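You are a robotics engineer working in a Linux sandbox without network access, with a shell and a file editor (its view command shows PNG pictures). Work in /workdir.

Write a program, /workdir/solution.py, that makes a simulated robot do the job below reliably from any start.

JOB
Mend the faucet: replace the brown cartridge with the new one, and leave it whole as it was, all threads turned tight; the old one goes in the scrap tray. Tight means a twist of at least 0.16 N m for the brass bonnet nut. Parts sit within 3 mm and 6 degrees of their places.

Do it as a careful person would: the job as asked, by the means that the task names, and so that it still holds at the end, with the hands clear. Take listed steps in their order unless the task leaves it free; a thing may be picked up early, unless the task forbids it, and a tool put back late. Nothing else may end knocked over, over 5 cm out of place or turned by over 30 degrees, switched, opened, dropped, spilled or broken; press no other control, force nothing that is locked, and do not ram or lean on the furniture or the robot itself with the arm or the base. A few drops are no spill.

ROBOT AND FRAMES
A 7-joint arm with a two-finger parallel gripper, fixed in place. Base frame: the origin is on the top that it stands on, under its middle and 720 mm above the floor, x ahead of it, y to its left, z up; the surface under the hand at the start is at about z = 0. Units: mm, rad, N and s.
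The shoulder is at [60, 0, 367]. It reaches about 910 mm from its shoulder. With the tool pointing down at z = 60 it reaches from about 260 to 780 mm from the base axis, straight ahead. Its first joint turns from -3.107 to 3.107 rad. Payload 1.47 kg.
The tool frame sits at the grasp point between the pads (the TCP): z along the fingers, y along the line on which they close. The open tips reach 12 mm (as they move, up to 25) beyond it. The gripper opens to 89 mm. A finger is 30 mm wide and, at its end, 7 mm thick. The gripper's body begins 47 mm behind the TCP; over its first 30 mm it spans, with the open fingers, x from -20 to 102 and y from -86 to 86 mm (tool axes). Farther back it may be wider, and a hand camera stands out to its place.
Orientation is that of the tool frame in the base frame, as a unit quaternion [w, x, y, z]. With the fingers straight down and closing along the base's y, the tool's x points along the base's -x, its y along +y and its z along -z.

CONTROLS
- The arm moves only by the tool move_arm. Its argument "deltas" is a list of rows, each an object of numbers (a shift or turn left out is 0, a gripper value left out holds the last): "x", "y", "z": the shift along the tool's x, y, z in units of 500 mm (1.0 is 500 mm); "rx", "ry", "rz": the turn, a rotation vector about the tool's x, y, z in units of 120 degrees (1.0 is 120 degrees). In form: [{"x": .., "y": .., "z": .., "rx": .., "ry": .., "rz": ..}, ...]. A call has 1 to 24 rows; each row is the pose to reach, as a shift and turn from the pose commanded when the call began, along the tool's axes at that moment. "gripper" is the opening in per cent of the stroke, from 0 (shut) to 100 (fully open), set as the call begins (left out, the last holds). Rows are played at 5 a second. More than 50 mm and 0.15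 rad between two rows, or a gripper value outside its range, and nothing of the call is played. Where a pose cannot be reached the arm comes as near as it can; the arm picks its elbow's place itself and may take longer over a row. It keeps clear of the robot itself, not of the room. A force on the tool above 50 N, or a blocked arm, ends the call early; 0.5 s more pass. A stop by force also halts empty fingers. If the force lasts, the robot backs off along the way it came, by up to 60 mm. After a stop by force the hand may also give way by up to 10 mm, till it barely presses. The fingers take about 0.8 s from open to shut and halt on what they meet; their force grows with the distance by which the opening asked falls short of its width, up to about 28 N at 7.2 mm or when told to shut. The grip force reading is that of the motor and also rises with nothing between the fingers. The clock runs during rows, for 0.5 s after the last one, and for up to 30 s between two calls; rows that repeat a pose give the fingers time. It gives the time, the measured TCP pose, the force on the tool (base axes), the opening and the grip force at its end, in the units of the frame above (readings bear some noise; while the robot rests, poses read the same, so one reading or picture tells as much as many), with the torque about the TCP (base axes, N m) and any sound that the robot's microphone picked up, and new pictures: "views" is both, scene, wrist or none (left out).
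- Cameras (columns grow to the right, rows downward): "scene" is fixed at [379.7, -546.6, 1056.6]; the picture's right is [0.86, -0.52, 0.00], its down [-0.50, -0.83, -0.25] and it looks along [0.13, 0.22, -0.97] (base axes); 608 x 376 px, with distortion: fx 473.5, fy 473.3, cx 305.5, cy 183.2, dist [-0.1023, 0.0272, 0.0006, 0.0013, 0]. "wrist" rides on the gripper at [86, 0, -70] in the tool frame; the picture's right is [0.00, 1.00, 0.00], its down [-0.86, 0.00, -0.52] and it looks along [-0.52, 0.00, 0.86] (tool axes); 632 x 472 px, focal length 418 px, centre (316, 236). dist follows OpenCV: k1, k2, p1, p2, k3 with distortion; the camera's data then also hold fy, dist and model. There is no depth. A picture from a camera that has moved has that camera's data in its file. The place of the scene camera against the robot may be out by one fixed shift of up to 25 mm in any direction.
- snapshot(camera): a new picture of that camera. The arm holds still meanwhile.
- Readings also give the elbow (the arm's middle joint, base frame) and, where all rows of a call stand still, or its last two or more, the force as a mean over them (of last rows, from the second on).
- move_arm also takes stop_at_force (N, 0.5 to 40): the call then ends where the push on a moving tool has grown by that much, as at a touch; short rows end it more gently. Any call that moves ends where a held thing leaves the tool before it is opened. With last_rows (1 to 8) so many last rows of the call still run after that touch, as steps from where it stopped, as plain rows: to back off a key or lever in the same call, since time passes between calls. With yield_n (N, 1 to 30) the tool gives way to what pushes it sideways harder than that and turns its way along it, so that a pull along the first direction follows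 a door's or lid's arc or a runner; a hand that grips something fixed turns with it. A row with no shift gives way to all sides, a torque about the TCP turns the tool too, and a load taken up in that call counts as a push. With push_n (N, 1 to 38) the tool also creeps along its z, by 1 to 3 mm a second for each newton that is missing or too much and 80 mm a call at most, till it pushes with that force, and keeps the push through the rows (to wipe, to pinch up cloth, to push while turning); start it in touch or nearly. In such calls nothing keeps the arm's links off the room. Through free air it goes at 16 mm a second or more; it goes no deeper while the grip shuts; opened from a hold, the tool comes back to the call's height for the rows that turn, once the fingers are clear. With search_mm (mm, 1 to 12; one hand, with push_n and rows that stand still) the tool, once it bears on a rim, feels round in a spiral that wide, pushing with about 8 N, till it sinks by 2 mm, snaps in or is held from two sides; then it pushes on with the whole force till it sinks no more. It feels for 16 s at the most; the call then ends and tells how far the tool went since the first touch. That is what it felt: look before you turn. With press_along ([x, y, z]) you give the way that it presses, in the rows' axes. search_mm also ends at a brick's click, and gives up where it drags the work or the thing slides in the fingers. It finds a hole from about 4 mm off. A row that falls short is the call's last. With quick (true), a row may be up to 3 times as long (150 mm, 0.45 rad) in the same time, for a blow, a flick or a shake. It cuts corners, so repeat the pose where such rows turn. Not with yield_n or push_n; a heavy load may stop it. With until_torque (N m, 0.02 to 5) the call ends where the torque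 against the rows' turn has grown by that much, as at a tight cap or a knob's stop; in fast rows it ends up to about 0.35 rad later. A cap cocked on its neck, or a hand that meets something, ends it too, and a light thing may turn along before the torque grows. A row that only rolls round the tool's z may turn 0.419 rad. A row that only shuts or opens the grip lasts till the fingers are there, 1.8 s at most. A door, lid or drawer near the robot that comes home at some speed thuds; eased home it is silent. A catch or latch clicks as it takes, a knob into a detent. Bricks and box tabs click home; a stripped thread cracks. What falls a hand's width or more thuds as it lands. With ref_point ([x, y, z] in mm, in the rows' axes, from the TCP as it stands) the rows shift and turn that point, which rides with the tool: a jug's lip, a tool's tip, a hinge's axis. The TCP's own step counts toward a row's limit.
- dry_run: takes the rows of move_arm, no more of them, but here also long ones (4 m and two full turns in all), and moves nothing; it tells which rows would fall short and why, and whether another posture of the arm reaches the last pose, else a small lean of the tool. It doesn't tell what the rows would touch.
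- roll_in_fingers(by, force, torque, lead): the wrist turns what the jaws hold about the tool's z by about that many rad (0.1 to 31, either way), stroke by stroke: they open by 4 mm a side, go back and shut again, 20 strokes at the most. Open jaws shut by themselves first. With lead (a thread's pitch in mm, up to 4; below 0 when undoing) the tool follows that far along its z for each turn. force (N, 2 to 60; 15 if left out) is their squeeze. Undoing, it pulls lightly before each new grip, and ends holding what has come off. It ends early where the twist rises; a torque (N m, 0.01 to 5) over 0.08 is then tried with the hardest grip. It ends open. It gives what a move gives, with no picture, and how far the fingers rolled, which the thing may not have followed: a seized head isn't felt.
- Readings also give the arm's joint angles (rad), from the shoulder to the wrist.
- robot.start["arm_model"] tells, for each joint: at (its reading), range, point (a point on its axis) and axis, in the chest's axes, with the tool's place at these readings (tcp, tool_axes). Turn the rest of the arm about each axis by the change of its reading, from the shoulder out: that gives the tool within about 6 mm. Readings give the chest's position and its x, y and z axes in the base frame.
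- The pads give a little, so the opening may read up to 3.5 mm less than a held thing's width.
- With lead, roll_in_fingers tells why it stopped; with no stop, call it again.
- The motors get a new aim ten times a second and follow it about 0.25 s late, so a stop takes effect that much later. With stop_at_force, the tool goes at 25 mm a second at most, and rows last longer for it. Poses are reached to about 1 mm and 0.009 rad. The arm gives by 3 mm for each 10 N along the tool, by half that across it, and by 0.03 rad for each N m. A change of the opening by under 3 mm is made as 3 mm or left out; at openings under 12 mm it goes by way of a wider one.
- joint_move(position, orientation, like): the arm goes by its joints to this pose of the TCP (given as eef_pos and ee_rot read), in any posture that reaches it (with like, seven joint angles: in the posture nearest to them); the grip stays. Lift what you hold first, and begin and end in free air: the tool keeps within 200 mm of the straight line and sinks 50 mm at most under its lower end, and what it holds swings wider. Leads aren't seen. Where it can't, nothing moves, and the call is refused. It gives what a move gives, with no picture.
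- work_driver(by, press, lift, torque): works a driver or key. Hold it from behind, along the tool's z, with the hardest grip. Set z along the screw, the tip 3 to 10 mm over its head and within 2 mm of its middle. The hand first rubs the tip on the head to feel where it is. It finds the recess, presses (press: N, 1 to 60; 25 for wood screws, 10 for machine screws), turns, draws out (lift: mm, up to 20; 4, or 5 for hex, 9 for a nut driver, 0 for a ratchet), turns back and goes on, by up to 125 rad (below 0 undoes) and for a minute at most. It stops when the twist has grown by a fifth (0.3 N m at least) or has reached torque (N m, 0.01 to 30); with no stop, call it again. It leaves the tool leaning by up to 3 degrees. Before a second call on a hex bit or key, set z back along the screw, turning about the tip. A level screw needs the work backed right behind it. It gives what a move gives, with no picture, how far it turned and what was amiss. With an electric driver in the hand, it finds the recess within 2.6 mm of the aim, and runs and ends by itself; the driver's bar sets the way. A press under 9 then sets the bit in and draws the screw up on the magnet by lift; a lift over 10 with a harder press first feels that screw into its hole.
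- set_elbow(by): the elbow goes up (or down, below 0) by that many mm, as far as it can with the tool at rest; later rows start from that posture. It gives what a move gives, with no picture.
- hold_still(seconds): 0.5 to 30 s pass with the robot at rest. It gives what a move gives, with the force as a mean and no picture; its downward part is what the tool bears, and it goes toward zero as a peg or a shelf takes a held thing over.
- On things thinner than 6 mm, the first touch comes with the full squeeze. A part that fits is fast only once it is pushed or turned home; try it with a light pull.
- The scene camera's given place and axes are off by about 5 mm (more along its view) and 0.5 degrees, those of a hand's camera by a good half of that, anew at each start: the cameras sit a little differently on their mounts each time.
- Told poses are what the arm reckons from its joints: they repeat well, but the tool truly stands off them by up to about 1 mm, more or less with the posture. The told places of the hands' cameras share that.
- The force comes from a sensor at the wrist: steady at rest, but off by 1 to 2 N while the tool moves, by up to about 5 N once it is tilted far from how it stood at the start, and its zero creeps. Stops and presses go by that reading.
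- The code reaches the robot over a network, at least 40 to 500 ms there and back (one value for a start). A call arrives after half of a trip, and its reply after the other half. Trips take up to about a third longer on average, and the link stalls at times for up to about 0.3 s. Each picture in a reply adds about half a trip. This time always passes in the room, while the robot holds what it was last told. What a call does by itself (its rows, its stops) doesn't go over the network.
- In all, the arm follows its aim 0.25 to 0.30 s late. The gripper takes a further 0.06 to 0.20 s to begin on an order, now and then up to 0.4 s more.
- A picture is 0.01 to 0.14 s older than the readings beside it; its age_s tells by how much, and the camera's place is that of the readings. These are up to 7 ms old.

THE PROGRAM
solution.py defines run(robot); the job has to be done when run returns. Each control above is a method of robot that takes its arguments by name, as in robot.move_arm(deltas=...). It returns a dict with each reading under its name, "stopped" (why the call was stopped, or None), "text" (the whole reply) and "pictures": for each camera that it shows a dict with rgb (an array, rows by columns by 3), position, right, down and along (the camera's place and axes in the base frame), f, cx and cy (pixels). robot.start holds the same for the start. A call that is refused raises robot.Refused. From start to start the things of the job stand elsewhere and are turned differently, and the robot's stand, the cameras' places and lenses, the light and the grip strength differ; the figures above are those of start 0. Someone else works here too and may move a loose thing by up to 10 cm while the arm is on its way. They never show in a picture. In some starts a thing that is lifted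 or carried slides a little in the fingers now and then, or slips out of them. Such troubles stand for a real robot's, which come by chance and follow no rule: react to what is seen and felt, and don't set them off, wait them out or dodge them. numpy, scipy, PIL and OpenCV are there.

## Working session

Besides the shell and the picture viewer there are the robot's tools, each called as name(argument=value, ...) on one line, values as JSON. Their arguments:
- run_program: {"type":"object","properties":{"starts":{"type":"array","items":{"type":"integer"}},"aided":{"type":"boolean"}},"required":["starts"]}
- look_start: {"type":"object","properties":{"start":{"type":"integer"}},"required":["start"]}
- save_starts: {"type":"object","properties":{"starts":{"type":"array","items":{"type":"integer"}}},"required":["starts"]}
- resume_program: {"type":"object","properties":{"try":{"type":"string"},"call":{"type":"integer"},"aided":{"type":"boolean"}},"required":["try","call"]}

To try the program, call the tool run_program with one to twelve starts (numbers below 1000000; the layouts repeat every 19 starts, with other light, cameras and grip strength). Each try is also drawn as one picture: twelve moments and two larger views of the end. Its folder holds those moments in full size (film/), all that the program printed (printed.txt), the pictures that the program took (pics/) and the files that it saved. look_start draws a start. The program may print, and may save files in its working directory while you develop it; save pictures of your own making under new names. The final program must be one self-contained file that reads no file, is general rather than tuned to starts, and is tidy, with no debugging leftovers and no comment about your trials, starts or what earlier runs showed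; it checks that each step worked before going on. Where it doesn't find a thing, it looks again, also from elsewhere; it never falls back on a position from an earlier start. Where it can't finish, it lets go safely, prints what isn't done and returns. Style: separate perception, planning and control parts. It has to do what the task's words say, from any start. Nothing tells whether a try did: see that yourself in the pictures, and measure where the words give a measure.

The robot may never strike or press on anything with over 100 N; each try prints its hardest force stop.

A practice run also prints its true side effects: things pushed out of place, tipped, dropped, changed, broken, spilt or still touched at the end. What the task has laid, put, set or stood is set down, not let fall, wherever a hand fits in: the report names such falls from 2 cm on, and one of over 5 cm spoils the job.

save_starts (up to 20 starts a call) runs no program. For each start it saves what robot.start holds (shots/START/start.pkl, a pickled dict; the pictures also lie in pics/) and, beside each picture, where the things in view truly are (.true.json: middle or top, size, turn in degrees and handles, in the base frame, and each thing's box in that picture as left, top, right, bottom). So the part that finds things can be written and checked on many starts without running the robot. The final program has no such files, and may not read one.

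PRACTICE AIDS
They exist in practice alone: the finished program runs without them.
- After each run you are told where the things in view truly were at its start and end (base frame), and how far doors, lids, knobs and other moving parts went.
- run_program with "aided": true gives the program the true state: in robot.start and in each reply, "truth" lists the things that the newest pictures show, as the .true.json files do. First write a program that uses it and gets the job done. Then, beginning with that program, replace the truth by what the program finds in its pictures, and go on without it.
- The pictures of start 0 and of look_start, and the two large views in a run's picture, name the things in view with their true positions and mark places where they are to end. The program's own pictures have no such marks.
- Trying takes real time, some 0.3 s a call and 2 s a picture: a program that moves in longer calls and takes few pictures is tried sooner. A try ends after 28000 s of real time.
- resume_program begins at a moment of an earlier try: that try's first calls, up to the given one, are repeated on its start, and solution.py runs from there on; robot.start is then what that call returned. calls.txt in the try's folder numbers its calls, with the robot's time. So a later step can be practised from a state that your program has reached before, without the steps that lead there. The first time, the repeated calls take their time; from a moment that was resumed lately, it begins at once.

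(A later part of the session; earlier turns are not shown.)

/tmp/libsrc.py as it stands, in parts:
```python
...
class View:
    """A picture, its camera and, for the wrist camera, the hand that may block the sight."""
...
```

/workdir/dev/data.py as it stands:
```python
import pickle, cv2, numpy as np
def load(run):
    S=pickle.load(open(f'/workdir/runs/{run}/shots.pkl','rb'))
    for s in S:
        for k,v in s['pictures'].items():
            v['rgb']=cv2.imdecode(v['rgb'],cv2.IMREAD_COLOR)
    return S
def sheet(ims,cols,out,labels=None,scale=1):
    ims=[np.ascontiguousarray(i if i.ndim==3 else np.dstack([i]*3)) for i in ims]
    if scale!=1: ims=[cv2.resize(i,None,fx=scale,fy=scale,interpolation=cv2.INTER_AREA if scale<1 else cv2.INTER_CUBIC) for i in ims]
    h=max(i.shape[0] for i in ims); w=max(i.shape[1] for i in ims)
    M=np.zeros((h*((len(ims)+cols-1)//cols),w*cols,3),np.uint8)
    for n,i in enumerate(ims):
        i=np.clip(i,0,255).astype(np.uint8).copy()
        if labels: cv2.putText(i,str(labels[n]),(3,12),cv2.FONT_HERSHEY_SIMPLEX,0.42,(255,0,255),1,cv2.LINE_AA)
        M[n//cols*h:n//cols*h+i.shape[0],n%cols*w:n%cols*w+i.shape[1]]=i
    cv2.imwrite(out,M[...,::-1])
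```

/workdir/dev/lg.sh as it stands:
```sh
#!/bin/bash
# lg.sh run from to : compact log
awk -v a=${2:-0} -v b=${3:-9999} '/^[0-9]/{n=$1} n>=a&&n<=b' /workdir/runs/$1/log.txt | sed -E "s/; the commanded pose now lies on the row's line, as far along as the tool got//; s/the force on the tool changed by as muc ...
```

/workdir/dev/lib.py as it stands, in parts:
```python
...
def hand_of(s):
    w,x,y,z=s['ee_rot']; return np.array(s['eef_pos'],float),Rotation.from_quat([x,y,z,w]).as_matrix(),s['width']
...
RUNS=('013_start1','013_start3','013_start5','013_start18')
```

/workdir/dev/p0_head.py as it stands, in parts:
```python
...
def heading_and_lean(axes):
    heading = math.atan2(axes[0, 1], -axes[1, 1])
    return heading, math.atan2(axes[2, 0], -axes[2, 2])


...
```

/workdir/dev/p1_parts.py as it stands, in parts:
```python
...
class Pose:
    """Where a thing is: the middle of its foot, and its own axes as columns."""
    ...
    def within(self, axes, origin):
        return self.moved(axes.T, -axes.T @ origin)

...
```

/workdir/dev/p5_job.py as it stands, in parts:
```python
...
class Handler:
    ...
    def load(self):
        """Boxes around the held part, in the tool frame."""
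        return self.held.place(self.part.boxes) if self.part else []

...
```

```bash
cd /workdir/dev; for r in 2 3 4; do echo == $r; grep -a "> calibrate" /workdir/runs/017_start$r/log.txt | cut -c1-200; grep -a "> follow_plate" /workdir/runs/017_start$r/log.txt | sed -E 's/.*= Slab\(\[ *//; s/\] h/ /; s/\).*//; s/ +/ /g' | tr '\n' '|'; echo; grep -a -o "truth body [^|]*" /workdir/runs/017_start$r/log.txt | uniq -c; done; ./lg.sh 017_start4 9 50 220 | grep -v "snapshot"
```

```text
== 2
     > calibrate = ([ 0.01 -0.03  1.31  0.    0.   -0.  ], Slab([ 221.59 -287.3 ] h-106.87), 0.09) [0.0s]
     > calibrate = ([ 2.07 -2.83  1.05  0.    0.   -0.  ], Slab([ 217.39 -290.17] h-106.81), 0.10) [0.0s]
     > calibrate = ([ 1.32 -2.44  0.29  0.    0.    0.  ], Slab([ 217.46 -290.21] h-106.92), 0.20) [0.0s]
     > calibrate = ([ 1.72 -2.78  0.83  0.    0.   -0.  ], Slab([ 217.44 -289.93] h-106.79), 0.33) [0.0s]
     > calibrate = ([ 1.69 -2.66  0.65  0.    0.   -0.  ], Slab([ 217.49 -290.01] h-106.78), 0.34) [0.0s]
217.8 -289.52 -106.81|217.72 -289.69 -106.77|217.81 -289.54 -106.79|217.85 -289.42 -106.76|217.76 -289.7 -106.76|217.86 -289.58 -106.78|217.75 -289.53 -106.77|217.8 -289.74 -106.73|217.63 -289.98 -106.77|217.83 -289.5 -106.75|217.75 -289.68 -106.74|217.89 -289.7 -106.77|217.56 -289.74 -106.80|217.85 -289.51 -106.76|217.5 -289.62 -106.80|217.89 -289.8 -106.79|217.85 -290.02 -106.73|218.03 -289.58 -106.74|217.9 -290.04 -106.77|
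     46 truth body [209.0, -315.0, 62.0] y-17.0 t0 
      1 truth body [209.0, -315.0, 61.0] y-17.0 t0 
     25 truth body [209.0, -315.0, 62.0] y-17.0 t0 
== 3
     > calibrate = ([0.02 0.   3.24 0.   0.   0.  ], Slab([ 150.1  -486.03] h-126.37), 0.09) [0.0s]
     > calibrate = ([ 0.06  0.34  4.05  0.   -0.   -0.  ], Slab([ 150.81 -486.  ] h-126.36), 0.16) [0.0s]
     > calibrate = ([ 1.41  0.53  3.98  0.   -0.    0.  ], Slab([ 149.03 -486.28] h-126.38), 0.19) [0.0s]
     > calibrate = ([ 1.28  0.35  3.97  0.   -0.   -0.  ], Slab([ 148.84 -486.27] h-126.40), 0.30) [0.0s]
     > calibrate = ([ 1.35  0.37  4.    0.   -0.   -0.  ], Slab([ 148.86 -486.33] h-126.33), 0.38) [0.1s]
148.95 -486.14 -126.35|148.67 -486.22 -126.32|148.76 -486.05 -126.26|148.94 -485.88 -126.30|149.17 -485.66 -126.31|149. -485.8 -126.30|148.92 -486.1 -126.26|149.03 -485.99 -126.37|148.93 -485.69 -126.24|149.05 -486.11 -126.29|148.77 -485.94 -126.31|148.79 -485.93 -126.31|148.92 -486.14 -126.28|149.06 -486.11 -126.28|148.95 -486.16 -126.34|149.13 -486.3 -126.29|149.01 -486.13 -126.26|148.9 -486.19 -126.28|148.94 -486.29 -126.28|149.24 -486.07 -126.28|149.13 -486.12 -126.32|
     59 truth body [133.0, -508.0, 62.0] y-36.0 t0 
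     31 truth body [133.0, -509.0, 62.0] y-36.0 t0 
== 4
     > calibrate = ([ 0.01  0.    4.56 -0.   -0.   -0.  ], Slab([ 367.24 -307.17] h-128.40), 0.09) [0.0s]
     > calibrate = ([-0.13  1.35  5.82  0.    0.   -0.  ], Slab([ 365.38 -307.78] h-128.14), 0.13) [0.0s]
     > calibrate = ([-1.71  1.29  5.83 -0.    0.   -0.01], Slab([ 365.96 -305.12] h-128.10), 0.19) [0.0s]
     > calibrate = ([-1.9   1.1   6.04 -0.    0.   -0.01], Slab([ 365.71 -305.21] h-128.10), 0.25) [0.1s]
     > calibrate = ([-1.97  1.08  6.19 -0.    0.   -0.01], Slab([ 365.96 -305.21] h-128.04), 0.31) [0.0s]
366.03 -305.21 -128.09|366.22 -305.21 -128.10|366.58 -303.98 -126.83|366.4 -304.01 -126.81|366.77 -303.74 -126.69|366.47 -303.93 -126.88|366.59 -303.81 -126.88|366.6 -302. -126.11|366.24 -302.37 -126.12|366.27 -302.32 -126.12|366.43 -302.11 -126.04|366.35 -302.24 -126.07|366.18 -302.5 -126.19|366.43 -302.42 -126.08|366.48 -302.33 -126.15|365.88 -302.39 -126.07|365.95 -302.3 -126.08|366.16 -302.27 -126.13|366.42 -302.4 -126.25|366.36 -302.38 -126.00|
     18 truth body [351.0, -327.0, 62.0] y-38.0 t0 
     25 truth body [353.0, -326.0, 62.0] y-37.0 t0 
      6 truth body [352.0, -324.0, 62.0] y-36.0 t0 
     19 truth body [352.0, -325.0, 62.0] y-36.0 t0 
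      1 truth body [352.0, -325.0, 61.0] y-36.0 t0 
      4 truth body [352.0, -325.0, 62.0] y-36.0 t0 
9 /calibrate.cross set_0 {'by': 300.0} t16.7 p[220.5, -257, 336.8] F[0.1, 0.2, -0.1] w88.8 q7 1.312 E594 ['out of reach, approached as far as the arm can: row 1']
10 /calibrate.cross.go move13 t20.3 p[341, -280.9, 337.4] F[0, 0.3, 0.1] w88.8 q7 -0.204 E636 
 truth body [351, -327, 62] y-38.0 | new [745, -180, 52] y-22.0 | lever [350, -329, 169] y-38.0 t5 | cover [368, -306, 127] y-38.0 
 > calibrate = ([0.01 0. 4.56 -0. -0. -0. ], Slab([367.24 -307.17] h-128.40), 0.09) [0.0s]
12 /calibrate.cross.go move5 t22.3 p[366.2, -307.3, 299.5] F[0, 0.1, -0.1] w88.8 q7 -0.031 E663 
 truth body [351, -327, 62] y-38.0 | new [745, -180, 52] y-22.0 | lever [350, -329, 169] y-38.0 t5 | cover [368, -306, 127] y-38.0 
 > calibrate = ([-0.13 1.35 5.82 0. 0. -0. ], Slab([365.38 -307.78] h-128.14), 0.13) [0.0s]
14 /calibrate.cross.go move13 t25.9 p[366.1, -307.5, 239.3] F[0.1, 0, 0.1] w88.8 q7 1.604 E660 
 truth body [351, -327, 62] y-38.0 | new [745, -180, 52] y-22.0 | lever [350, -329, 169] y-38.0 t5 | cover [368, -306, 127] y-38.0 
 > calibrate = ([-1.71 1.29 5.83 -0. 0. -0.01], Slab([365.96 -305.12] h-128.10), 0.19) [0.0s]
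16 /calibrate.cross.go move13 t29.6 p[366.5, -306.8, 236.5] F[-0.1, 0.1, 0] w88.8 q7 -0.002 E660 
 truth body [351, -327, 62] y-38.0 | new [745, -180, 52] y-22.0 | lever [350, -329, 169] y-38.0 t5 | cover [368, -306, 127] y-38.0 
 > calibrate = ([-1.9 1.1 6.04 -0. 0. -0.01], Slab([365.71 -305.21] h-128.10), 0.25) [0.1s]
18 /calibrate.cross.go move15 t33.6 p[366.8, -307.5, 239.7] F[0.1, 0.1, -0.3] w88.8 q7 -1.604 E660 
 truth body [351, -327, 62] y-38.0 | new [745, -180, 52] y-22.0 | lever [350, -329, 169] y-38.0 t5 | cover [368, -306, 127] y-38.0 
 > calibrate = ([-1.97 1.08 6.19 -0. 0. -0.01], Slab([365.96 -305.21] h-128.04), 0.31) [0.0s]
20 lever/lay_aside.take_off.visit.cross.go move23 {'gripper': 58.56} t39.3 p[366.2, -305.2, 236.2] F[0.1, 0.2, 0] w52.1 q7 1.454 E660 
 truth body [351, -327, 62] y-38.0 | new [745, -180, 52] y-22.0 | lever [350, -329, 169] y-38.0 t5 | cover [368, -306, 127] y-38.0 
 > follow_plate(Slab([365.96 -305.21] h-128.04)) = Slab([366.03 -305.21] h-128.09) [0.0s]
 > find_on_axis(lever, Pose([366.03 -305.21 160. ] h-128.1 ), 0.00, 3.00) = (Pose([366.95 -304.58 160.03] h-127.6 up[-2.47 -3.65 57.13]), 0.58) [0.1s]
22 lever/lay_aside.take_off.close_on.go move2 t40.7 p[367.3, -304.9, 236.2] F[0, 0, -0.1] w52.1 q7 1.454 E660 
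23 lever/lay_aside.take_off.close_on move11 sf5.0 t43.5 p[367.1, -304.9, 187.6] F[0, 0, 0] w52.1 q7 1.471 E653 
24 lever/lay_aside.take_off.close_on move1 {'gripper': 0.0} t45.0 p[367.1, -304.8, 187.7] F[1.4, -0.4, 0.5] w31.9 q7 1.463 E653 
 truth body [351, -327, 62] y-38.0 | new [745, -180, 52] y-22.0 | lever [350, -328, 170] y-38.0 t4 | cover [368, -306, 127] y-38.0 
 > centre_in_hand(lever, Pose([366.77 -303.89 160.24] h-127.6 up[-2.42 -3.72 57.13])) = (Pose([366.37 -303.99 160.24] h-127.5 up[-2.41 -3.72 57.13]), 0.51) [0.1s]
26 lever/lay_aside.take_off.draw_out move3 t46.4 p[367, -304.9, 189.3] F[-0.2, 0.3, -0.9] w31.9 q7 1.463 E653 
27 lever/lay_aside.take_off.draw_out move3 t47.7 p[367.1, -305, 192.1] F[0, 0, -0.8] w31.9 q7 1.461 E654 
28 lever/lay_aside.take_off.draw_out.rise move2 t48.8 p[366.9, -304.6, 213.8] F[0.1, 0.3, -1] w31.9 q7 1.454 E657 
 truth body [351, -327, 62] y-38.0 | new [745, -180, 52] y-22.0 | lever [350, -328, 196] y-38.0 t4 | cover [368, -306, 127] y-38.0 
 > follow_in_hand(lever, Pose([366.6 -303.71 186.46] h-127.5 up[-2.36 -3.78 57.13])) = (Pose([366.6 -303.71 186.46] h-127.5 up[-2.36 -3.78 57.13]), 0.51) [0.1s]
 > choose_spot = ([461.33 -203.49 39.62], [-0.87 0.07]) [0.0s]
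30 lever/lay_aside.park.cross.go move16 t53.0 p[461.4, -203.2, 132.7] F[0, 0.3, -1] w31.9 q7 0.592 E636 
 truth body [351, -327, 62] y-38.0 | new [745, -180, 52] y-22.0 | lever [482, -227, 117] y40.0 t1 | cover [368, -306, 127] y-38.0 
 > follow_in_hand(lever, Pose([461.34 -204.72 105.21] h-49.5 up[0.18 0.24 57.3 ])) = (Pose([461.34 -204.72 105.21] h-49.5 up[0.18 0.24 57.3 ]), 0.59) [0.1s]
 > choose_spot = ([461.33 -203.49 39.62], [-0.87 0.07]) [0.0s]
32 lever/lay_aside.park.set_down move18 sf3.0 t57.5 p[461.7, -203.5, 47.5] F[0.1, 0.1, -1] w31.9 q7 0.714 E595 
33 lever/lay_aside.park.set_down move7 sf3.0 t59.2 p[462.2, -203.9, 39.4] F[0.4, 0.2, -0.2] w31.9 q7 0.723 E590 ["stopped in row 6: touch"]
34 lever/lay_aside.park.set_down.release move3 {'gripper': 58.56} t60.8 p[461.4, -203.7, 39.4] F[0.1, 0.1, -0.1] w52.4 q7 0.723 E591 
35 lever/lay_aside.park.set_down.rise move6 t62.7 p[460.7, -203, 128.4] F[0.2, 0, -0.3] w52.4 q7 0.588 E635 
 truth body [351, -327, 62] y-38.0 | new [745, -180, 52] y-22.0 | lever [483, -228, 24] y40.0 | cover [368, -306, 127] y-38.0 
 > find_resting(lever, Pose([463.63 -205.89 11.87] h-49.4 up[0.11 0.3 57.3 ])) = Pose([461.53 -204.95 11.87] h-49.7 up[0.11 0.3 57.3 ]) [0.1s]
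37 dome/lay_aside.take_off.visit.cross.go move15 {'gripper': 78.83} t66.6 p[365.1, -305.4, 236] F[0.2, 0.2, -0.2] w70.3 q7 1.447 E660 
 truth body [351, -327, 62] y-38.0 | new [745, -180, 52] y-22.0 | lever [483, -228, 24] y40.0 | cover [368, -306, 127] y-38.0 | brown [368, -305, 135] y-38.0 t1
 > follow_plate(Slab([366.03 -305.21] h-128.09)) = Slab([366.22 -305.21] h-128.10) [0.1s]
 > find_on_axis(dome, Pose([366.22 -305.21 99. ] h-128.1 ), 0.00, 3.00) = (Pose([366.93 -304.83 99. ] h-128.1 ), 0.54) [0.1s]
39 dome/lay_aside.take_off.close_on.go move2 t67.9 p[366.4, -304.8, 236] F[0.2, 0.3, -0.2] w70.3 q7 1.449 E660 
40 dome/lay_aside.take_off.close_on move19 sf5.0 t72.4 p[366.1, -304.9, 145.7] F[0.4, 0, 0] w70.3 q7 1.491 E643 
41 dome/lay_aside.take_off.close_on move1 {'gripper': 0.0} t74.2 p[366.3, -305.7, 146] F[0.3, -0.2, 0.1] w50.1 q7 1.496 E643 ['heard: pop']
 truth body [351, -327, 62] y-38.0 | new [745, -180, 52] y-22.0 | ring [368, -306, 144] y-38.0 | lever [483, -228, 24] y40.0 | cover [368, -305, 127] y-38.0 | brown [368, -305, 135] y-38.0 t1
 > centre_in_hand(dome, Pose([366.12 -304.72 99.15] h-128.1 up[0.05 -0. 57.3 ])) = (Pose([366.21 -304.17 99.15] h-128.1 up[0.05 -0. 57.3 ]), 0.40) [0.1s]
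43 dome/lay_aside.take_off.draw_out move3 t75.6 p[366.4, -305.7, 148.4] F[0.6, -1.3, -0.5] w50.1 q7 1.497 E644 
44 dome/lay_aside.take_off.draw_out.rise move3 t76.9 p[365.9, -305.7, 177.3] F[0.5, -1.6, -1] w50.1 q7 1.478 E651 
 truth body [351, -327, 62] y-38.0 | new [745, -180, 52] y-22.0 | lever [483, -228, 24] y40.0 | nut [368, -306, 122] y-38.0 | cover [368, -305, 158] y-38.0 
 > follow_in_hand(dome, Pose([365.94 -304.79 130.37] h-128.1 up[0.06 0.06 57.3 ])) = (Pose([366.22 -304.4 129.72] h-128.1 up[-0.46 -0.6 57.29]), 0.60) [0.1s]
 > choose_spot = ([222.92 -237.08 59.04], [-1.37 0. ]) [0.0s]
46 dome/lay_aside.park.cross.go move13 t80.4 p[222.5, -236.9, 152.1] F[0.1, 0, -0.4] w49.3 q7 0.433 E664 
 truth body [353, -326, 62] y-37.0 | new [745, -180, 52] y-22.0 | lever [483, -228, 24] y40.0 | cover [222, -233, 135] y1.0 t22
 > follow_in_hand(dome, Pose([221.42 -235.89 105.38] h-78.7 up[0.35 0.16 57.29])) = (Pose([219.36 -226.56 107.29] h-78.8 up[3.68 -16.53 54.74]), 0.40) [0.1s]
 > choose_spot = ([219.66 -234.5 58.4 ], [-0.57 0.3 ]) [0.0s]
48 dome/lay_aside.park.cross.go move12 t83.9 p[219.5, -234.6, 150.9] F[0.3, 0, -0.3] w49.3 q7 -0.464 E657 
49 dome/lay_aside.park.set_down move18 sf3.0 t88.1 p[219.3, -234.5, 66.6] F[0.2, 0.4, -0.4] w49.3 q7 -0.867 E623 
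50 dome/lay_aside.park.set_down move7 sf3.0 t89.7 p[219.1, -234.6, 60.7] F[0.2, 0, -0.5] w49.3 q7 -0.892 E615 ["stopped in row 5: touch"]
```

```bash
cd /workdir/dev; cat > t25.py <<'EOF'
from lib import *
for run in ('017_start4','017_start2'):
    S=load(run); print(run)
    for s in S[:1]+S[2:60:4]:
        if 'wrist' not in s['pictures']: continue
        v=View(s['pictures']['wrist']); p,a,w=hand_of(s); c=Pose(v.place,v.axes).within(a,p)
        if s is S[0]: c0=c; print(s['pictures']['wrist']['position'],s['pictures']['wrist']['right'],s['ee_rot'],s['eef_pos'])
        print(s['tag'][-30:].rjust(30),c.foot,np.degrees(Rotation.from_matrix(c.axes@c0.axes.T).as_rotvec()),np.round(heading_and_lean(a),2),s['pictures']['wrist'].get('age_s'))
EOF
python t25.py
```

```text
017_start4
[ 254.3 -150.2  485.7] [0. 1. 0.] [-0.001, 0.003, 1.0, 0.0] [341.2, -150.6, 415.4]
                         start [ 87.04  -0.12 -70.13] [-0.  0.  0.] [3.14 0.  ] 0.035
             /survey.overviews [ 85.52   0.28 -70.41] [ 0.04 -0.09  0.11] [-0.41  0.54] 0.036
                    /calibrate [ 85.57   0.41 -70.41] [-0.08 -0.06  0.1 ] [-0.79  0.  ] 0.024
lever/lay_aside.take_off.visit [ 86.85   0.49 -70.36] [-0.03 -0.06 -0.04] [-2.23  0.  ] 0.026
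 lever/lay_aside.park.set_down [ 85.94   0.6  -70.37] [-0.01 -0.08  0.13] [-0.87  0.08] 0.02
           dome/lay_aside.park [ 86.12   0.58 -70.38] [-0.1  -0.01  0.12] [-1.37  0.  ] 0.046
ng/lay_aside.take_off.draw_out [ 86.42   0.53 -70.48] [-0.03  0.06  0.03] [-2.22 -0.  ] 0.027
ut/lay_aside.take_off.close_on [ 86.95   0.63 -70.41] [-0.05  0.02  0.07] [-2.21 -0.  ] 0.025
asher/lay_aside.take_off.visit [ 86.71   0.72 -70.19] [ 0.03 -0.05  0.08] [-2.21  0.  ] 0.02
washer/lay_aside.park.set_down [ 85.92   0.24 -70.12] [-0.06 -0.14 -0.01] [-0.62  0.  ] 0.035
           old cartridge/scrap [ 85.81   0.42 -70.61] [-0.05 -0.09  0.13] [-0.48  0.3 ] 0.021
ew cartridge/install.fit.visit [ 86.64   0.64 -70.13] [ 0.07 -0.04  0.  ] [-2.22  0.01] 0.038
    new cartridge/install.pick [ 85.54   0.46 -70.47] [ 0.06 -0.09  0.08] [-0.37 -0.  ] 0.047
           washer/install.pick [ 85.86   0.35 -70.2 ] [-0.   -0.1   0.04] [-0.62  0.  ] 0.028
       bonnet nut/install.pick [ 86.07   0.76 -70.6 ] [-0.   -0.07  0.07] [-1.22 -0.  ] 0.049
       limit ring/install.pick [ 85.95   0.05 -70.61] [-0.03 -0.16 -0.01] [-0.76  0.  ] 0.022
017_start2
[311.6 -34.8 501.1] [ 0.  1. -0.] [0.002, 0.0, 1.0, 0.0] [398.0, -34.2, 431.4]
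                         start [ 86.12  -0.6  -70.05] [-0.  0. -0.] [ 3.14 -0.  ] 0.018
             /survey.overviews [ 86.56   0.26 -69.92] [ 0.02 -0.02 -0.1 ] [-0.44  0.55] 0.014
                    /calibrate [ 86.7    0.18 -69.89] [-0.01 -0.02 -0.02] [-1.07 -0.  ] 0.013
lever/lay_aside.take_off.visit [ 86.42  -0.42 -69.93] [-0.05 -0.02 -0.09] [-1.86  0.  ] 0.015
 lever/lay_aside.park.set_down [ 86.89   0.06 -70.05] [ 0.    0.02 -0.1 ] [-0.86  0.08] 0.045
           dome/lay_aside.park [ 86.21  -1.06 -69.99] [ 0.02 -0.07 -0.11] [-2.67 -0.  ] 0.015
ng/lay_aside.take_off.draw_out [ 86.66  -0.66 -70.3 ] [-0.01 -0.   -0.06] [-1.87 -0.  ] 0.014
ut/lay_aside.take_off.close_on [ 86.78  -0.29 -70.4 ] [ 0.04 -0.01 -0.08] [-1.86  0.  ] 0.035
asher/lay_aside.take_off.visit [ 87.08  -0.11 -70.16] [-0.01  0.02 -0.03] [-1.86  0.  ] 0.039
washer/lay_aside.park.set_down [ 86.87   0.26 -69.93] [ 0.02 -0.06 -0.09] [-0.79 -0.  ] 0.014
           old cartridge/scrap [ 86.91   0.41 -70.12] [-0.1   0.03 -0.02] [-0.5  0. ] 0.035
artridge/install.pick.close_on [ 86.77  -0.31 -70.19] [ 0.03  0.04 -0.07] [-1.08  0.3 ] 0.038
artridge/install.pick.close_on [ 86.78   0.49 -70.29] [-0.14 -0.04  0.02] [-0.33  0.01] 0.018
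  washer/install.pick.close_on [ 86.56   0.29 -70.16] [ 0.03 -0.02 -0.  ] [-0.79 -0.  ] 0.014
nnet nut/install.pick.close_on [ 86.67   0.61 -70.22] [ 0.02  0.01 -0.05] [-0.69 -0.  ] 0.036
mit ring/install.pick.close_on [ 86.83   0.13 -70.16] [ 0.05  0.07 -0.03] [-1.03 -0.  ] 0.014
```

```bash
cd /workdir/dev; cat > t26.py <<'EOF'
from lib import *
S=load('017_start4'); print([float(x) for x in S[5]['pictures']['wrist']['right']],[float(x) for x in S[5]['pictures']['wrist']['position']])
for run in ('017_start4','017_start2','017_start3','015_start0')+RUNS:
    S=[s for s in load(run) if 'wrist' in s['pictures']]
    V=[View(s['pictures']['wrist']) for s in S]; H=[hand_of(s) for s in S]
    Rm=Rotation.from_matrix([h[1].T@v.axes for v,h in zip(V,H)]); R0=Rm.mean().as_matrix()
    A=np.vstack([np.hstack([v.axes@R0.T,np.eye(3)]) for v in V]); b=np.concatenate([v.place-h[0] for v,h in zip(V,H)])
    x=np.linalg.lstsq(A,b,rcond=None)[0]; r=(A@x-b).reshape(-1,3)
    rv=np.degrees((Rm*Rm.mean().inv()).as_rotvec())
    print(run,'c',x[:3],'d',x[3:],'res',r.std(0),np.abs(r).max(0),'R0',np.round(R0[:,2],4).tolist(),np.round(R0[:,0],4).tolist(),'rot sd',rv.std(0))
EOF
python t26.py
```

```text
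[-0.7091, -0.7051, 0.0038] [366.9, -307.2, 442.2]
017_start4 c [ 86.24  -0.12 -70.14] d [-0.82  0.01  0.24] res [0.19 0.17 0.18] [0.56 0.51 0.54] R0 [-0.5172, 0.0014, 0.8559] [0.001, 1.0, -0.001] rot sd [0.06 0.06 0.04]
017_start2 c [ 86.16  -0.03 -69.93] d [ 0.24 -0.64  0.3 ] res [0.2  0.16 0.2 ] [0.63 0.35 0.64] R0 [-0.5167, -0.0004, 0.8562] [-0.0, 1.0, 0.0004] rot sd [0.06 0.05 0.06]
017_start3 c [ 86.33  -0.02 -69.9 ] d [ 0.46 -0.3   0.36] res [0.18 0.24 0.25] [0.46 0.97 0.83] R0 [-0.5176, 0.0002, 0.8556] [-0.0012, 1.0, -0.001] rot sd [0.06 0.05 0.05]
015_start0 c [ 86.27   0.17 -69.96] d [-0.45  0.1   0.37] res [0.14 0.16 0.16] [0.35 0.38 0.36] R0 [-0.5175, -0.0012, 0.8557] [0.0003, 1.0, 0.0016] rot sd [0.06 0.09 0.04]
013_start1 c [ 86.3    0.01 -69.99] d [-0.54 -0.59  0.4 ] res [0.16 0.13 0.15] [0.44 0.33 0.49] R0 [-0.5174, -0.0004, 0.8558] [-0.0007, 1.0, 0.0] rot sd [0.04 0.05 0.04]
013_start3 c [ 86.26  -0.01 -70.15] d [ 0.46 -0.33  0.18] res [0.15 0.17 0.14] [0.32 0.42 0.43] R0 [-0.5174, 0.0002, 0.8557] [-0.001, 1.0, -0.0008] rot sd [0.05 0.05 0.04]
013_start5 c [ 86.3   -0.06 -69.95] d [ 0.44 -0.54  0.42] res [0.15 0.18 0.14] [0.36 0.39 0.39] R0 [-0.5178, 0.0009, 0.8555] [0.0007, 1.0, -0.0006] rot sd [0.05 0.05 0.04]
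013_start18 c [ 86.18  -0.12 -70.  ] d [0.23 0.84 0.45] res [0.14 0.16 0.18] [0.38 0.38 0.41] R0 [-0.5162, 0.0019, 0.8565] [0.0004, 1.0, -0.002] rot sd [0.06 0.09 0.05]
```

```bash
cd /workdir/dev; n=$(awk '/^[0-9]/{n=$1} /jaws shut/{print n; exit}' /workdir/runs/017_start3/log.txt); ./lg.sh 017_start3 $((n-5)) $((n+22)) 240 | grep -v "snapshot"; echo; for r in 2 3 4; do grep -a "next_peck" /workdir/runs/017_start$r/log.txt | wc -l; done; ./lg.sh 017_start2 140 175 200 | grep -v "snapshot\|truth"
```

```text
 truth body [133, -509, 62] y-36.0 | new [149, -487, 135] y128.0 t1 | ring [275, -562, 16] y21.0 | lever [16, -443, 24] y-6.0 | nut [149, -486, 122] y174.0 | cover [62, -329, 40] y46.0 
 > follow_plate(Slab([148.79 -485.93] h-126.31)) = Slab([149.06 -486.11] h-126.28) [0.1s]
 > find_on_axis(bonnet nut, Pose([149.11 -486.42 103. ] h-126.3 ), 0.00, 4.00) = (Pose([149.22 -486.31 103. ] h-126.3 ), 0.72) [0.1s]
 > find_stem(Pose([149.11 -486.42 95.4 ] h-126.3 ), 140.00) = Pose([149.33 -486.27 95.4 ] h-126.3 up[-0.29 -1.14 57.29]) [0.0s]
 > choose_grip = Grip([274.59 -561.96 38.05] [-1.61 0. ] True) [0.0s]
298 limit ring/install.pick.cross.go move9 {'gripper': 49.55} t740.8 p[273.6, -562.2, 125.5] F[0.3, 0, 0] w44.1 q7 0.171 E550 
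 truth body [133, -509, 62] y-36.0 | new [149, -487, 135] y128.0 t1 | ring [275, -562, 16] y21.0 | lever [16, -443, 24] y-6.0 | nut [149, -486, 122] y174.0 | cover [62, -329, 40] y46.0 | brown [365, -633, 56] y26.0 
 > find_resting(limit ring, Pose([274.59 -561.96 11.76] h-69.2 up[-0.09 -0.15 57.3 ])) = Pose([274.79 -561.98 11.76] h-69.2 up[-0.09 -0.15 57.3 ]) [0.1s]
300 limit ring/install.pick.close_on.go move2 t742.3 p[274.9, -561.4, 125.9] F[0, -0.2, 0.1] w44.1 q7 0.166 E550 
301 limit ring/install.pick.close_on move19 sf5.0 t746.8 p[275, -561.7, 38.5] F[0.1, -0.2, 0.2] w44.1 q7 0.129 E505 
302 limit ring/install.pick.close_on move1 {'gripper': 0.0} t748.1 p[274.8, -561.4, 38.1] F[0.4, -0.1, 0.1] w0.0 q7 0.129 E505 
!!! MISHAP ('the jaws shut to 0 mm, not on it',)
303 limit ring/recover move6 t750.0 p[274.8, -561.4, 38.1] F[0.2, 0, 0.2] w0.0 q7 0.129 E505 
304 limit ring/recover move3 {'gripper': 49.55} t752.0 p[274.8, -561.4, 38.1] F[0.2, 0.1, 0.3] w43.3 q7 0.129 E505 
305 limit ring/recover.rise move6 t753.9 p[275.1, -561.2, 128.8] F[0.2, 0.1, 0.1] w43.3 q7 0.169 E552 
 > choose_grip = Grip([274.79 -561.98 38.05] [-1.61 0. ] True) [0.0s]
 truth body [133, -509, 62] y-36.0 | new [149, -487, 135] y128.0 t1 | ring [277, -614, 16] y24.0 | lever [16, -443, 24] y-6.0 | nut [149, -486, 122] y174.0 | cover [62, -329, 40] y46.0 | brown [365, -633, 56] y26.0 
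 > find_resting(limit ring, Pose([274.79 -561.98 11.76] h-69.2 up[-0.09 -0.15 57.3 ])) = None [0.1s]
!!! MISHAP ('it is not where it was',)
307 limit ring/recover move6 t756.2 p[275, -561.2, 128.6] F[0.3, -0.1, 0] w43.3 q7 0.169 E551 
308 limit ring/recover move3 {'gripper': 62.27} t757.9 p[275, -561.2, 128.5] F[0.2, 0, 0] w55.4 q7 0.169 E551 
309 limit ring/recover.locate.overviews.cross.go move12 t761.1 p[260.7, -526.5, 337.4] F[0.1, 0, -0.2] w55.4 q7 -0.017 E660 
 truth body [133, -509, 62] y-36.0 | new [149, -487, 135] y128.0 t1 | ring [277, -614, 16] y24.0 | lever [16, -443, 24] y-6.0 | nut [149, -486, 122] y174.0 | cover [62, -329, 40] y46.0 | brown [365, -633, 56] y26.0 
 > search(limit ring) = Pose([276.84 -614.07 12. ] h0.0 ) [0.1s]
 > choose_grip = Grip([273.84 -610.77 41.9 ] [-0.83 0.3 ] False) [0.0s]
311 limit ring/install.pick.cross.go move8 {'gripper': 49.55} t763.8 p[273.8, -610.9, 130.3] F[0.1, 0.1, 0.2] w44.5 q7 -0.848 E555 
 truth body [133, -509, 62] y-36.0 | new [149, -487, 135] y128.0 t1 | ring [277, -614, 16] y24.0 | lever [16, -443, 24] y-6.0 | cover [62, -329, 40] y46.0 | brown [365, -633, 56] y26.0 
 > find_resting(limit ring, Pose([276.84 -614.07 12. ] h0.0 )) = Pose([276.89 -614.03 12. ] h0.0 ) [0.1s]
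313 limit ring/install.pick.close_on move19 sf5.0 t768.8 p[273.9, -611.2, 42.1] F[0.2, -0.1, -0.2] w44.5 q7 -0.929 E506 
314 limit ring/install.pick.close_on move1 {'gripper': 0.0} t770.1 p[273.9, -611.3, 42.1] F[0.1, -0.1, -0.3] w27.3 q7 -0.929 E506 
 truth body [133, -509, 62] y-36.0 | new [149, -487, 135] y128.0 t1 | ring [277, -614, 16] y24.0 | lever [16, -443, 24] y-6.0 | cover [62, -329, 40] y46.0 | brown [365, -633, 56] y26.0 
 > centre_in_hand(limit ring, Pose([277.23 -615.05 12.3 ] h-47.8 up[0.05 -0.06 57.3 ])) = (Pose([276.93 -614.68 12.3 ] h-47.8 up[0.05 -0.06 57.3 ]), 0.79) [0.1s]
316 limit ring/install.pick.rise move6 t772.4 p[274.1, -610.7, 134.7] F[0.3, -0.1, -0.1] w27.3 q7 -0.836 E557 
 > choose_spot = ([221.52 -632.12 42.11], [-1.72 0.3 ]) [0.0s]
317 limit ring/install.lay_aside.park.cross.go move8 t774.7 p[221.8, -631.9, 135.9] F[0.2, -0.1, -0.1] w27.3 q7 0.096 E535 
318 limit ring/install.lay_aside.park.cross set_0 {'by': 300.0} t776.0 p[221.8, -632, 135.9] F[0.2, -0.2, -0.1] w27.3 q7 0.304 E550 ['out of reach, approached as far as the arm can: row 1']
 truth body [133, -509, 62] y-36.0 | new [149, -487, 135] y128.0 t1 | ring [221, -636, 110] y-27.0 | lever [16, -443, 24] y-6.0 | cover [62, -329, 40] y46.0 | brown [365, -633, 56] y26.0 
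 > follow_in_hand(limit ring, Pose([221.12 -636.56 106.11] h-98.7 up[0.22 -0.13 57.32])) = (Pose([221.12 -636.56 106.11] h-98.7 up[0.22 -0.13 57.32]), 0.81) [0.1s]
 > choose_spot = ([221.52 -632.12 42.11], [-1.72 0.3 ]) [0.0s]
320 limit ring/install.lay_aside.park.set_down move18 sf3.0 t780.7 p[221.9, -632.3, 50.2] F[0.3, -0.2, 0.1] w27.3 q7 0.286 E503 
321 limit ring/install.lay_aside.park.set_down move7 sf3.0 t782.6 p[221.6, -632.7, 42] F[0, 0, 0.3] w27.3 q7 0.284 E497 ["stopped in row 6: touch"]
322 limit ring/install.lay_aside.park.set_down.release move3 {'gripper': 49.55} t784.3 p[221.6, -632.7, 42] F[0.2, -0.1, 0] w44.5 q7 0.284 E497 
323 limit ring/install.lay_aside.park.set_down.rise move6 t786.2 p[221.3, -632.2, 131.6] F[0.4, 0, -0.2] w44.5 q7 0.298 E548 
 truth body [133, -509, 62] y-36.0 | new [149, -487, 135] y128.0 t1 | ring [221, -636, 16] y-27.0 | lever [16, -443, 24] y-6.0 | cover [62, -329, 40] y46.0 | brown [365, -633, 56] y26.0 
 > find_resting(limit ring, Pose([221.1 -636.24 11.94] h-98.8 up[0.2 0. 57.31])) = Pose([221.39 -636.59 11.94] h-98.8 up[0.2 0. 57.31]) [0.1s]
 > choose_grip = Grip([221.4 -636.59 38.23] [-1.32 0. ] True) [0.0s]

16
18
0
140 new cartridge/install.pick.rise move6 t337.6 p[777.4, -204.5, 143.2] F[0.1, -0.1, -0.5] w24.8 q7 0.763 E444 
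 > choose_spot = ([669.51 -207.72 50.37], [-0.33 0.3 ]) [0.0s]
141 new cartridge/install.lay_aside.park.cross.go move7 t339.8 p[669.5, -207.8, 144] F[0, -0.2, -0.6] w24.8 q7 -0.225 E566 
 > follow_in_hand(new cartridge, Pose([672.77 -209.68 106.08] h-18.8 up[0. 0.2 57.29])) = (Pose([672.77 -209.68 106.08] h-18.8 up[0. 0.2 57.29]), 0.69) [0.1s]
 > choose_spot = ([669.51 -207.72 50.37], [-0.33 0.3 ]) [0.0s]
143 new cartridge/install.lay_aside.park.set_down move18 sf3.0 t344.6 p[669.8, -208.2, 58.1] F[0, 0, -0.4] w24.8 q7 -0.267 E520 
144 new cartridge/install.lay_aside.park.set_down move7 sf3.0 t346.6 p[669.9, -208.4, 50.1] F[-0.9, 0.5, 1.2] w24.8 q7 -0.269 E515 ["stopped in row 6: touch"]
145 new cartridge/install.lay_aside.park.set_down.release move3 {'gripper': 45.05} t348.1 p[669.9, -208.4, 50.1] F[0.1, 0, -0.2] w39.5 q7 -0.269 E515 
146 new cartridge/install.lay_aside.park.set_down.rise move5 t349.8 p[669.5, -208.6, 132.2] F[0, -0.1, -0.1] w39.5 q7 -0.223 E561 
 > find_resting(new cartridge, Pose([673. -208.49 11.84] h-18.9 up[-0.17 -0.57 57.29])) = Pose([673.14 -209.72 11.84] h-18.9 up[-0.17 -0.57 57.29]) [0.1s]
 > choose_grip = Grip([673.03 -210.09 74.05] [-0.33 0. ] True) [0.0s]
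148 new cartridge/install.pick.cross.go move6 {'gripper': 45.05} t352.2 p[673.1, -210.8, 129] F[0, -0.1, -0.1] w39.5 q7 -0.143 E519 
 > find_resting(new cartridge, Pose([673.14 -209.72 11.84] h-18.9 up[-0.17 -0.57 57.29])) = Pose([672.42 -209.65 11.84] h-18.9 up[-0.17 -0.57 57.29]) [0.1s]
150 new cartridge/install.pick.close_on.go move2 t353.8 p[672.3, -210.8, 129] F[0, -0.3, -0.1] w39.5 q7 -0.145 E520 
151 new cartridge/install.pick.close_on move12 sf5.0 t356.9 p[672.1, -209.9, 73.4] F[0.2, -0.1, -0.1] w39.5 q7 -0.147 E494 
152 new cartridge/install.pick.close_on move1 {'gripper': 0.0} t358.3 p[672.7, -210.3, 74.5] F[0.5, 0, 1.3] w15.7 q7 -0.147 E494 
 > centre_in_hand(new cartridge, Pose([672.37 -211.58 12.14] h-18.8 up[0.08 0.12 57.3 ])) = (Pose([671.94 -210.94 12.14] h-18.8 up[0.08 0.12 57.3 ]), 0.68) [0.1s]
154 new cartridge/install.pick.rise move6 t360.6 p[672.4, -210.2, 167.5] F[0, 0, -0.4] w15.7 q7 -0.124 E535 
155 new cartridge/install.fit.visit.cross.go move15 t364.4 p[217.6, -289.4, 237] F[-0.1, -0.3, -0.5] w15.7 q7 1.073 E650 
156 new cartridge/install.fit.visit.cross set_0 {'by': 300.0} t365.6 p[217.9, -289.4, 236.8] F[0.1, -0.1, -0.6] w15.7 q7 0.997 E655 ['out of reach, approached as far as the arm can: row 1']
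 > follow_plate(Slab([217.86 -289.58] h-106.78)) = Slab([217.75 -289.53] h-106.77) [0.1s]
 > follow_in_hand(new cartridge, Pose([217.95 -288.84 174.4 ] h-106.7 up[0.06 -0.23 57.3 ])) = (Pose([217.95 -288.84 174.4 ] h-106.7 up[0.06 -0.23 57.3 ]), 0.67) [0.1s]
158 new cartridge/install.fit.go move5 t367.8 p[216.7, -290.8, 181.7] F[0, 0, -0.5] w15.7 q7 0.96 E662 
159 new cartridge/install.fit.thread move13 sf3.0 t369.8 p[217, -290.1, 171.7] F[0.2, 0.5, 0.2] w15.7 q7 0.946 E663 ["stopped in row 7: touch"]
 > next_peck = [-0.25 -0.25] [0.1s]
160 new cartridge/install.fit.thread move3 t371.2 p[217, -290.1, 173.5] F[0.1, 0, -0.6] w15.7 q7 0.949 E663 
161 new cartridge/install.fit.thread move10 sf3.0 t372.6 p[217, -289.8, 169.7] F[0.7, -0.2, -3.7] w15.7 q7 0.946 E663 ["stopped in row 4: touch"]
162 new cartridge/install.press_cartridge move3 t374.0 p[216.8, -290.1, 169.7] F[1.6, 3.6, 2] w15.7 q7 0.932 E663 
163 new cartridge/install.press_cartridge move3 t375.3 p[217.3, -290.5, 169.3] F[-0.9, 3.1, 5.8] w15.7 q7 0.937 E663 
164 new cartridge/install.press_cartridge move3 t376.6 p[217.2, -290.2, 167.5] F[0.2, 2.8, 6.5] w15.7 q7 0.934 E663 
165 new cartridge/install.press_cartridge move3 t378.0 p[217.3, -290.3, 164.8] F[0.1, 2.4, 6.6] w15.7 q7 0.93 E663 
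166 new cartridge/install.press_cartridge move3 t379.3 p[217.5, -290.2, 163.2] F[-0.6, 2, 9.2] w15.7 q7 0.93 E663 
167 new cartridge/install.press_cartridge move3 t380.7 p[217.4, -290.3, 160.6] F[-0.6, 1.7, 9.3] w15.7 q7 0.927 E663 
168 new cartridge/install.press_cartridge move3 t382.0 p[217.2, -289.8, 158.8] F[0.8, 0, 8.6] w15.7 q7 0.925 E663 
169 new cartridge/install.press_cartridge move3 t383.4 p[217.4, -290, 157] F[-1.2, 1.2, 11.2] w15.7 q7 0.925 E663 
170 new cartridge/install.press_cartridge move3 t384.7 p[217.4, -290, 156.9] F[-1.1, 4.2, 18] w15.7 q7 0.923 E663 
171 new cartridge/install.press_cartridge move5 t386.5 p[217.2, -290.2, 157.2] F[2.9, -0.3, -3.8] w15.7 q7 0.915 E663 
172 new cartridge/install.release move3 {'gripper': 45.05} t388.6 p[217.2, -290.2, 157.2] F[0.1, 0, 0] w40.2 q7 0.915 E663 
173 new cartridge/install.rise move4 t390.3 p[216.3, -290.6, 210.6] F[0.1, 0.1, -0.2] w40.2 q7 0.981 E659 
174 new cartridge/install.inspect.visit.cross.go move4 {'gripper': 67.57} t391.8 p[217.9, -290, 237.4] F[0, 0.1, -0.3] w60.5 q7 0.991 E655 
 > follow_plate(Slab([217.86 -289.58] h-106.78)) = Slab([217.8 -289.74] h-106.73) [0.1s]
 > find_on_axis(new cartridge, Pose([217.47 -290.03 95.4 ] h-106.7 ), 0.00, 4.00) = (Pose([217.49 -290.68 95.4 ] h-106.7 ), 0.75) [0.1s]
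 > find_stem(Pose([217.47 -290.03 95.4 ] h-106.7 ), 113.00) = Pose([217.53 -289.75 95.4 ] h-106.7 up[-0.09 -1.12 57.29]) [0.0s]
 > choose_grip = Grip([477.15 -417.47 37.88] [-0.79 0. ] True) [0.0s]
```

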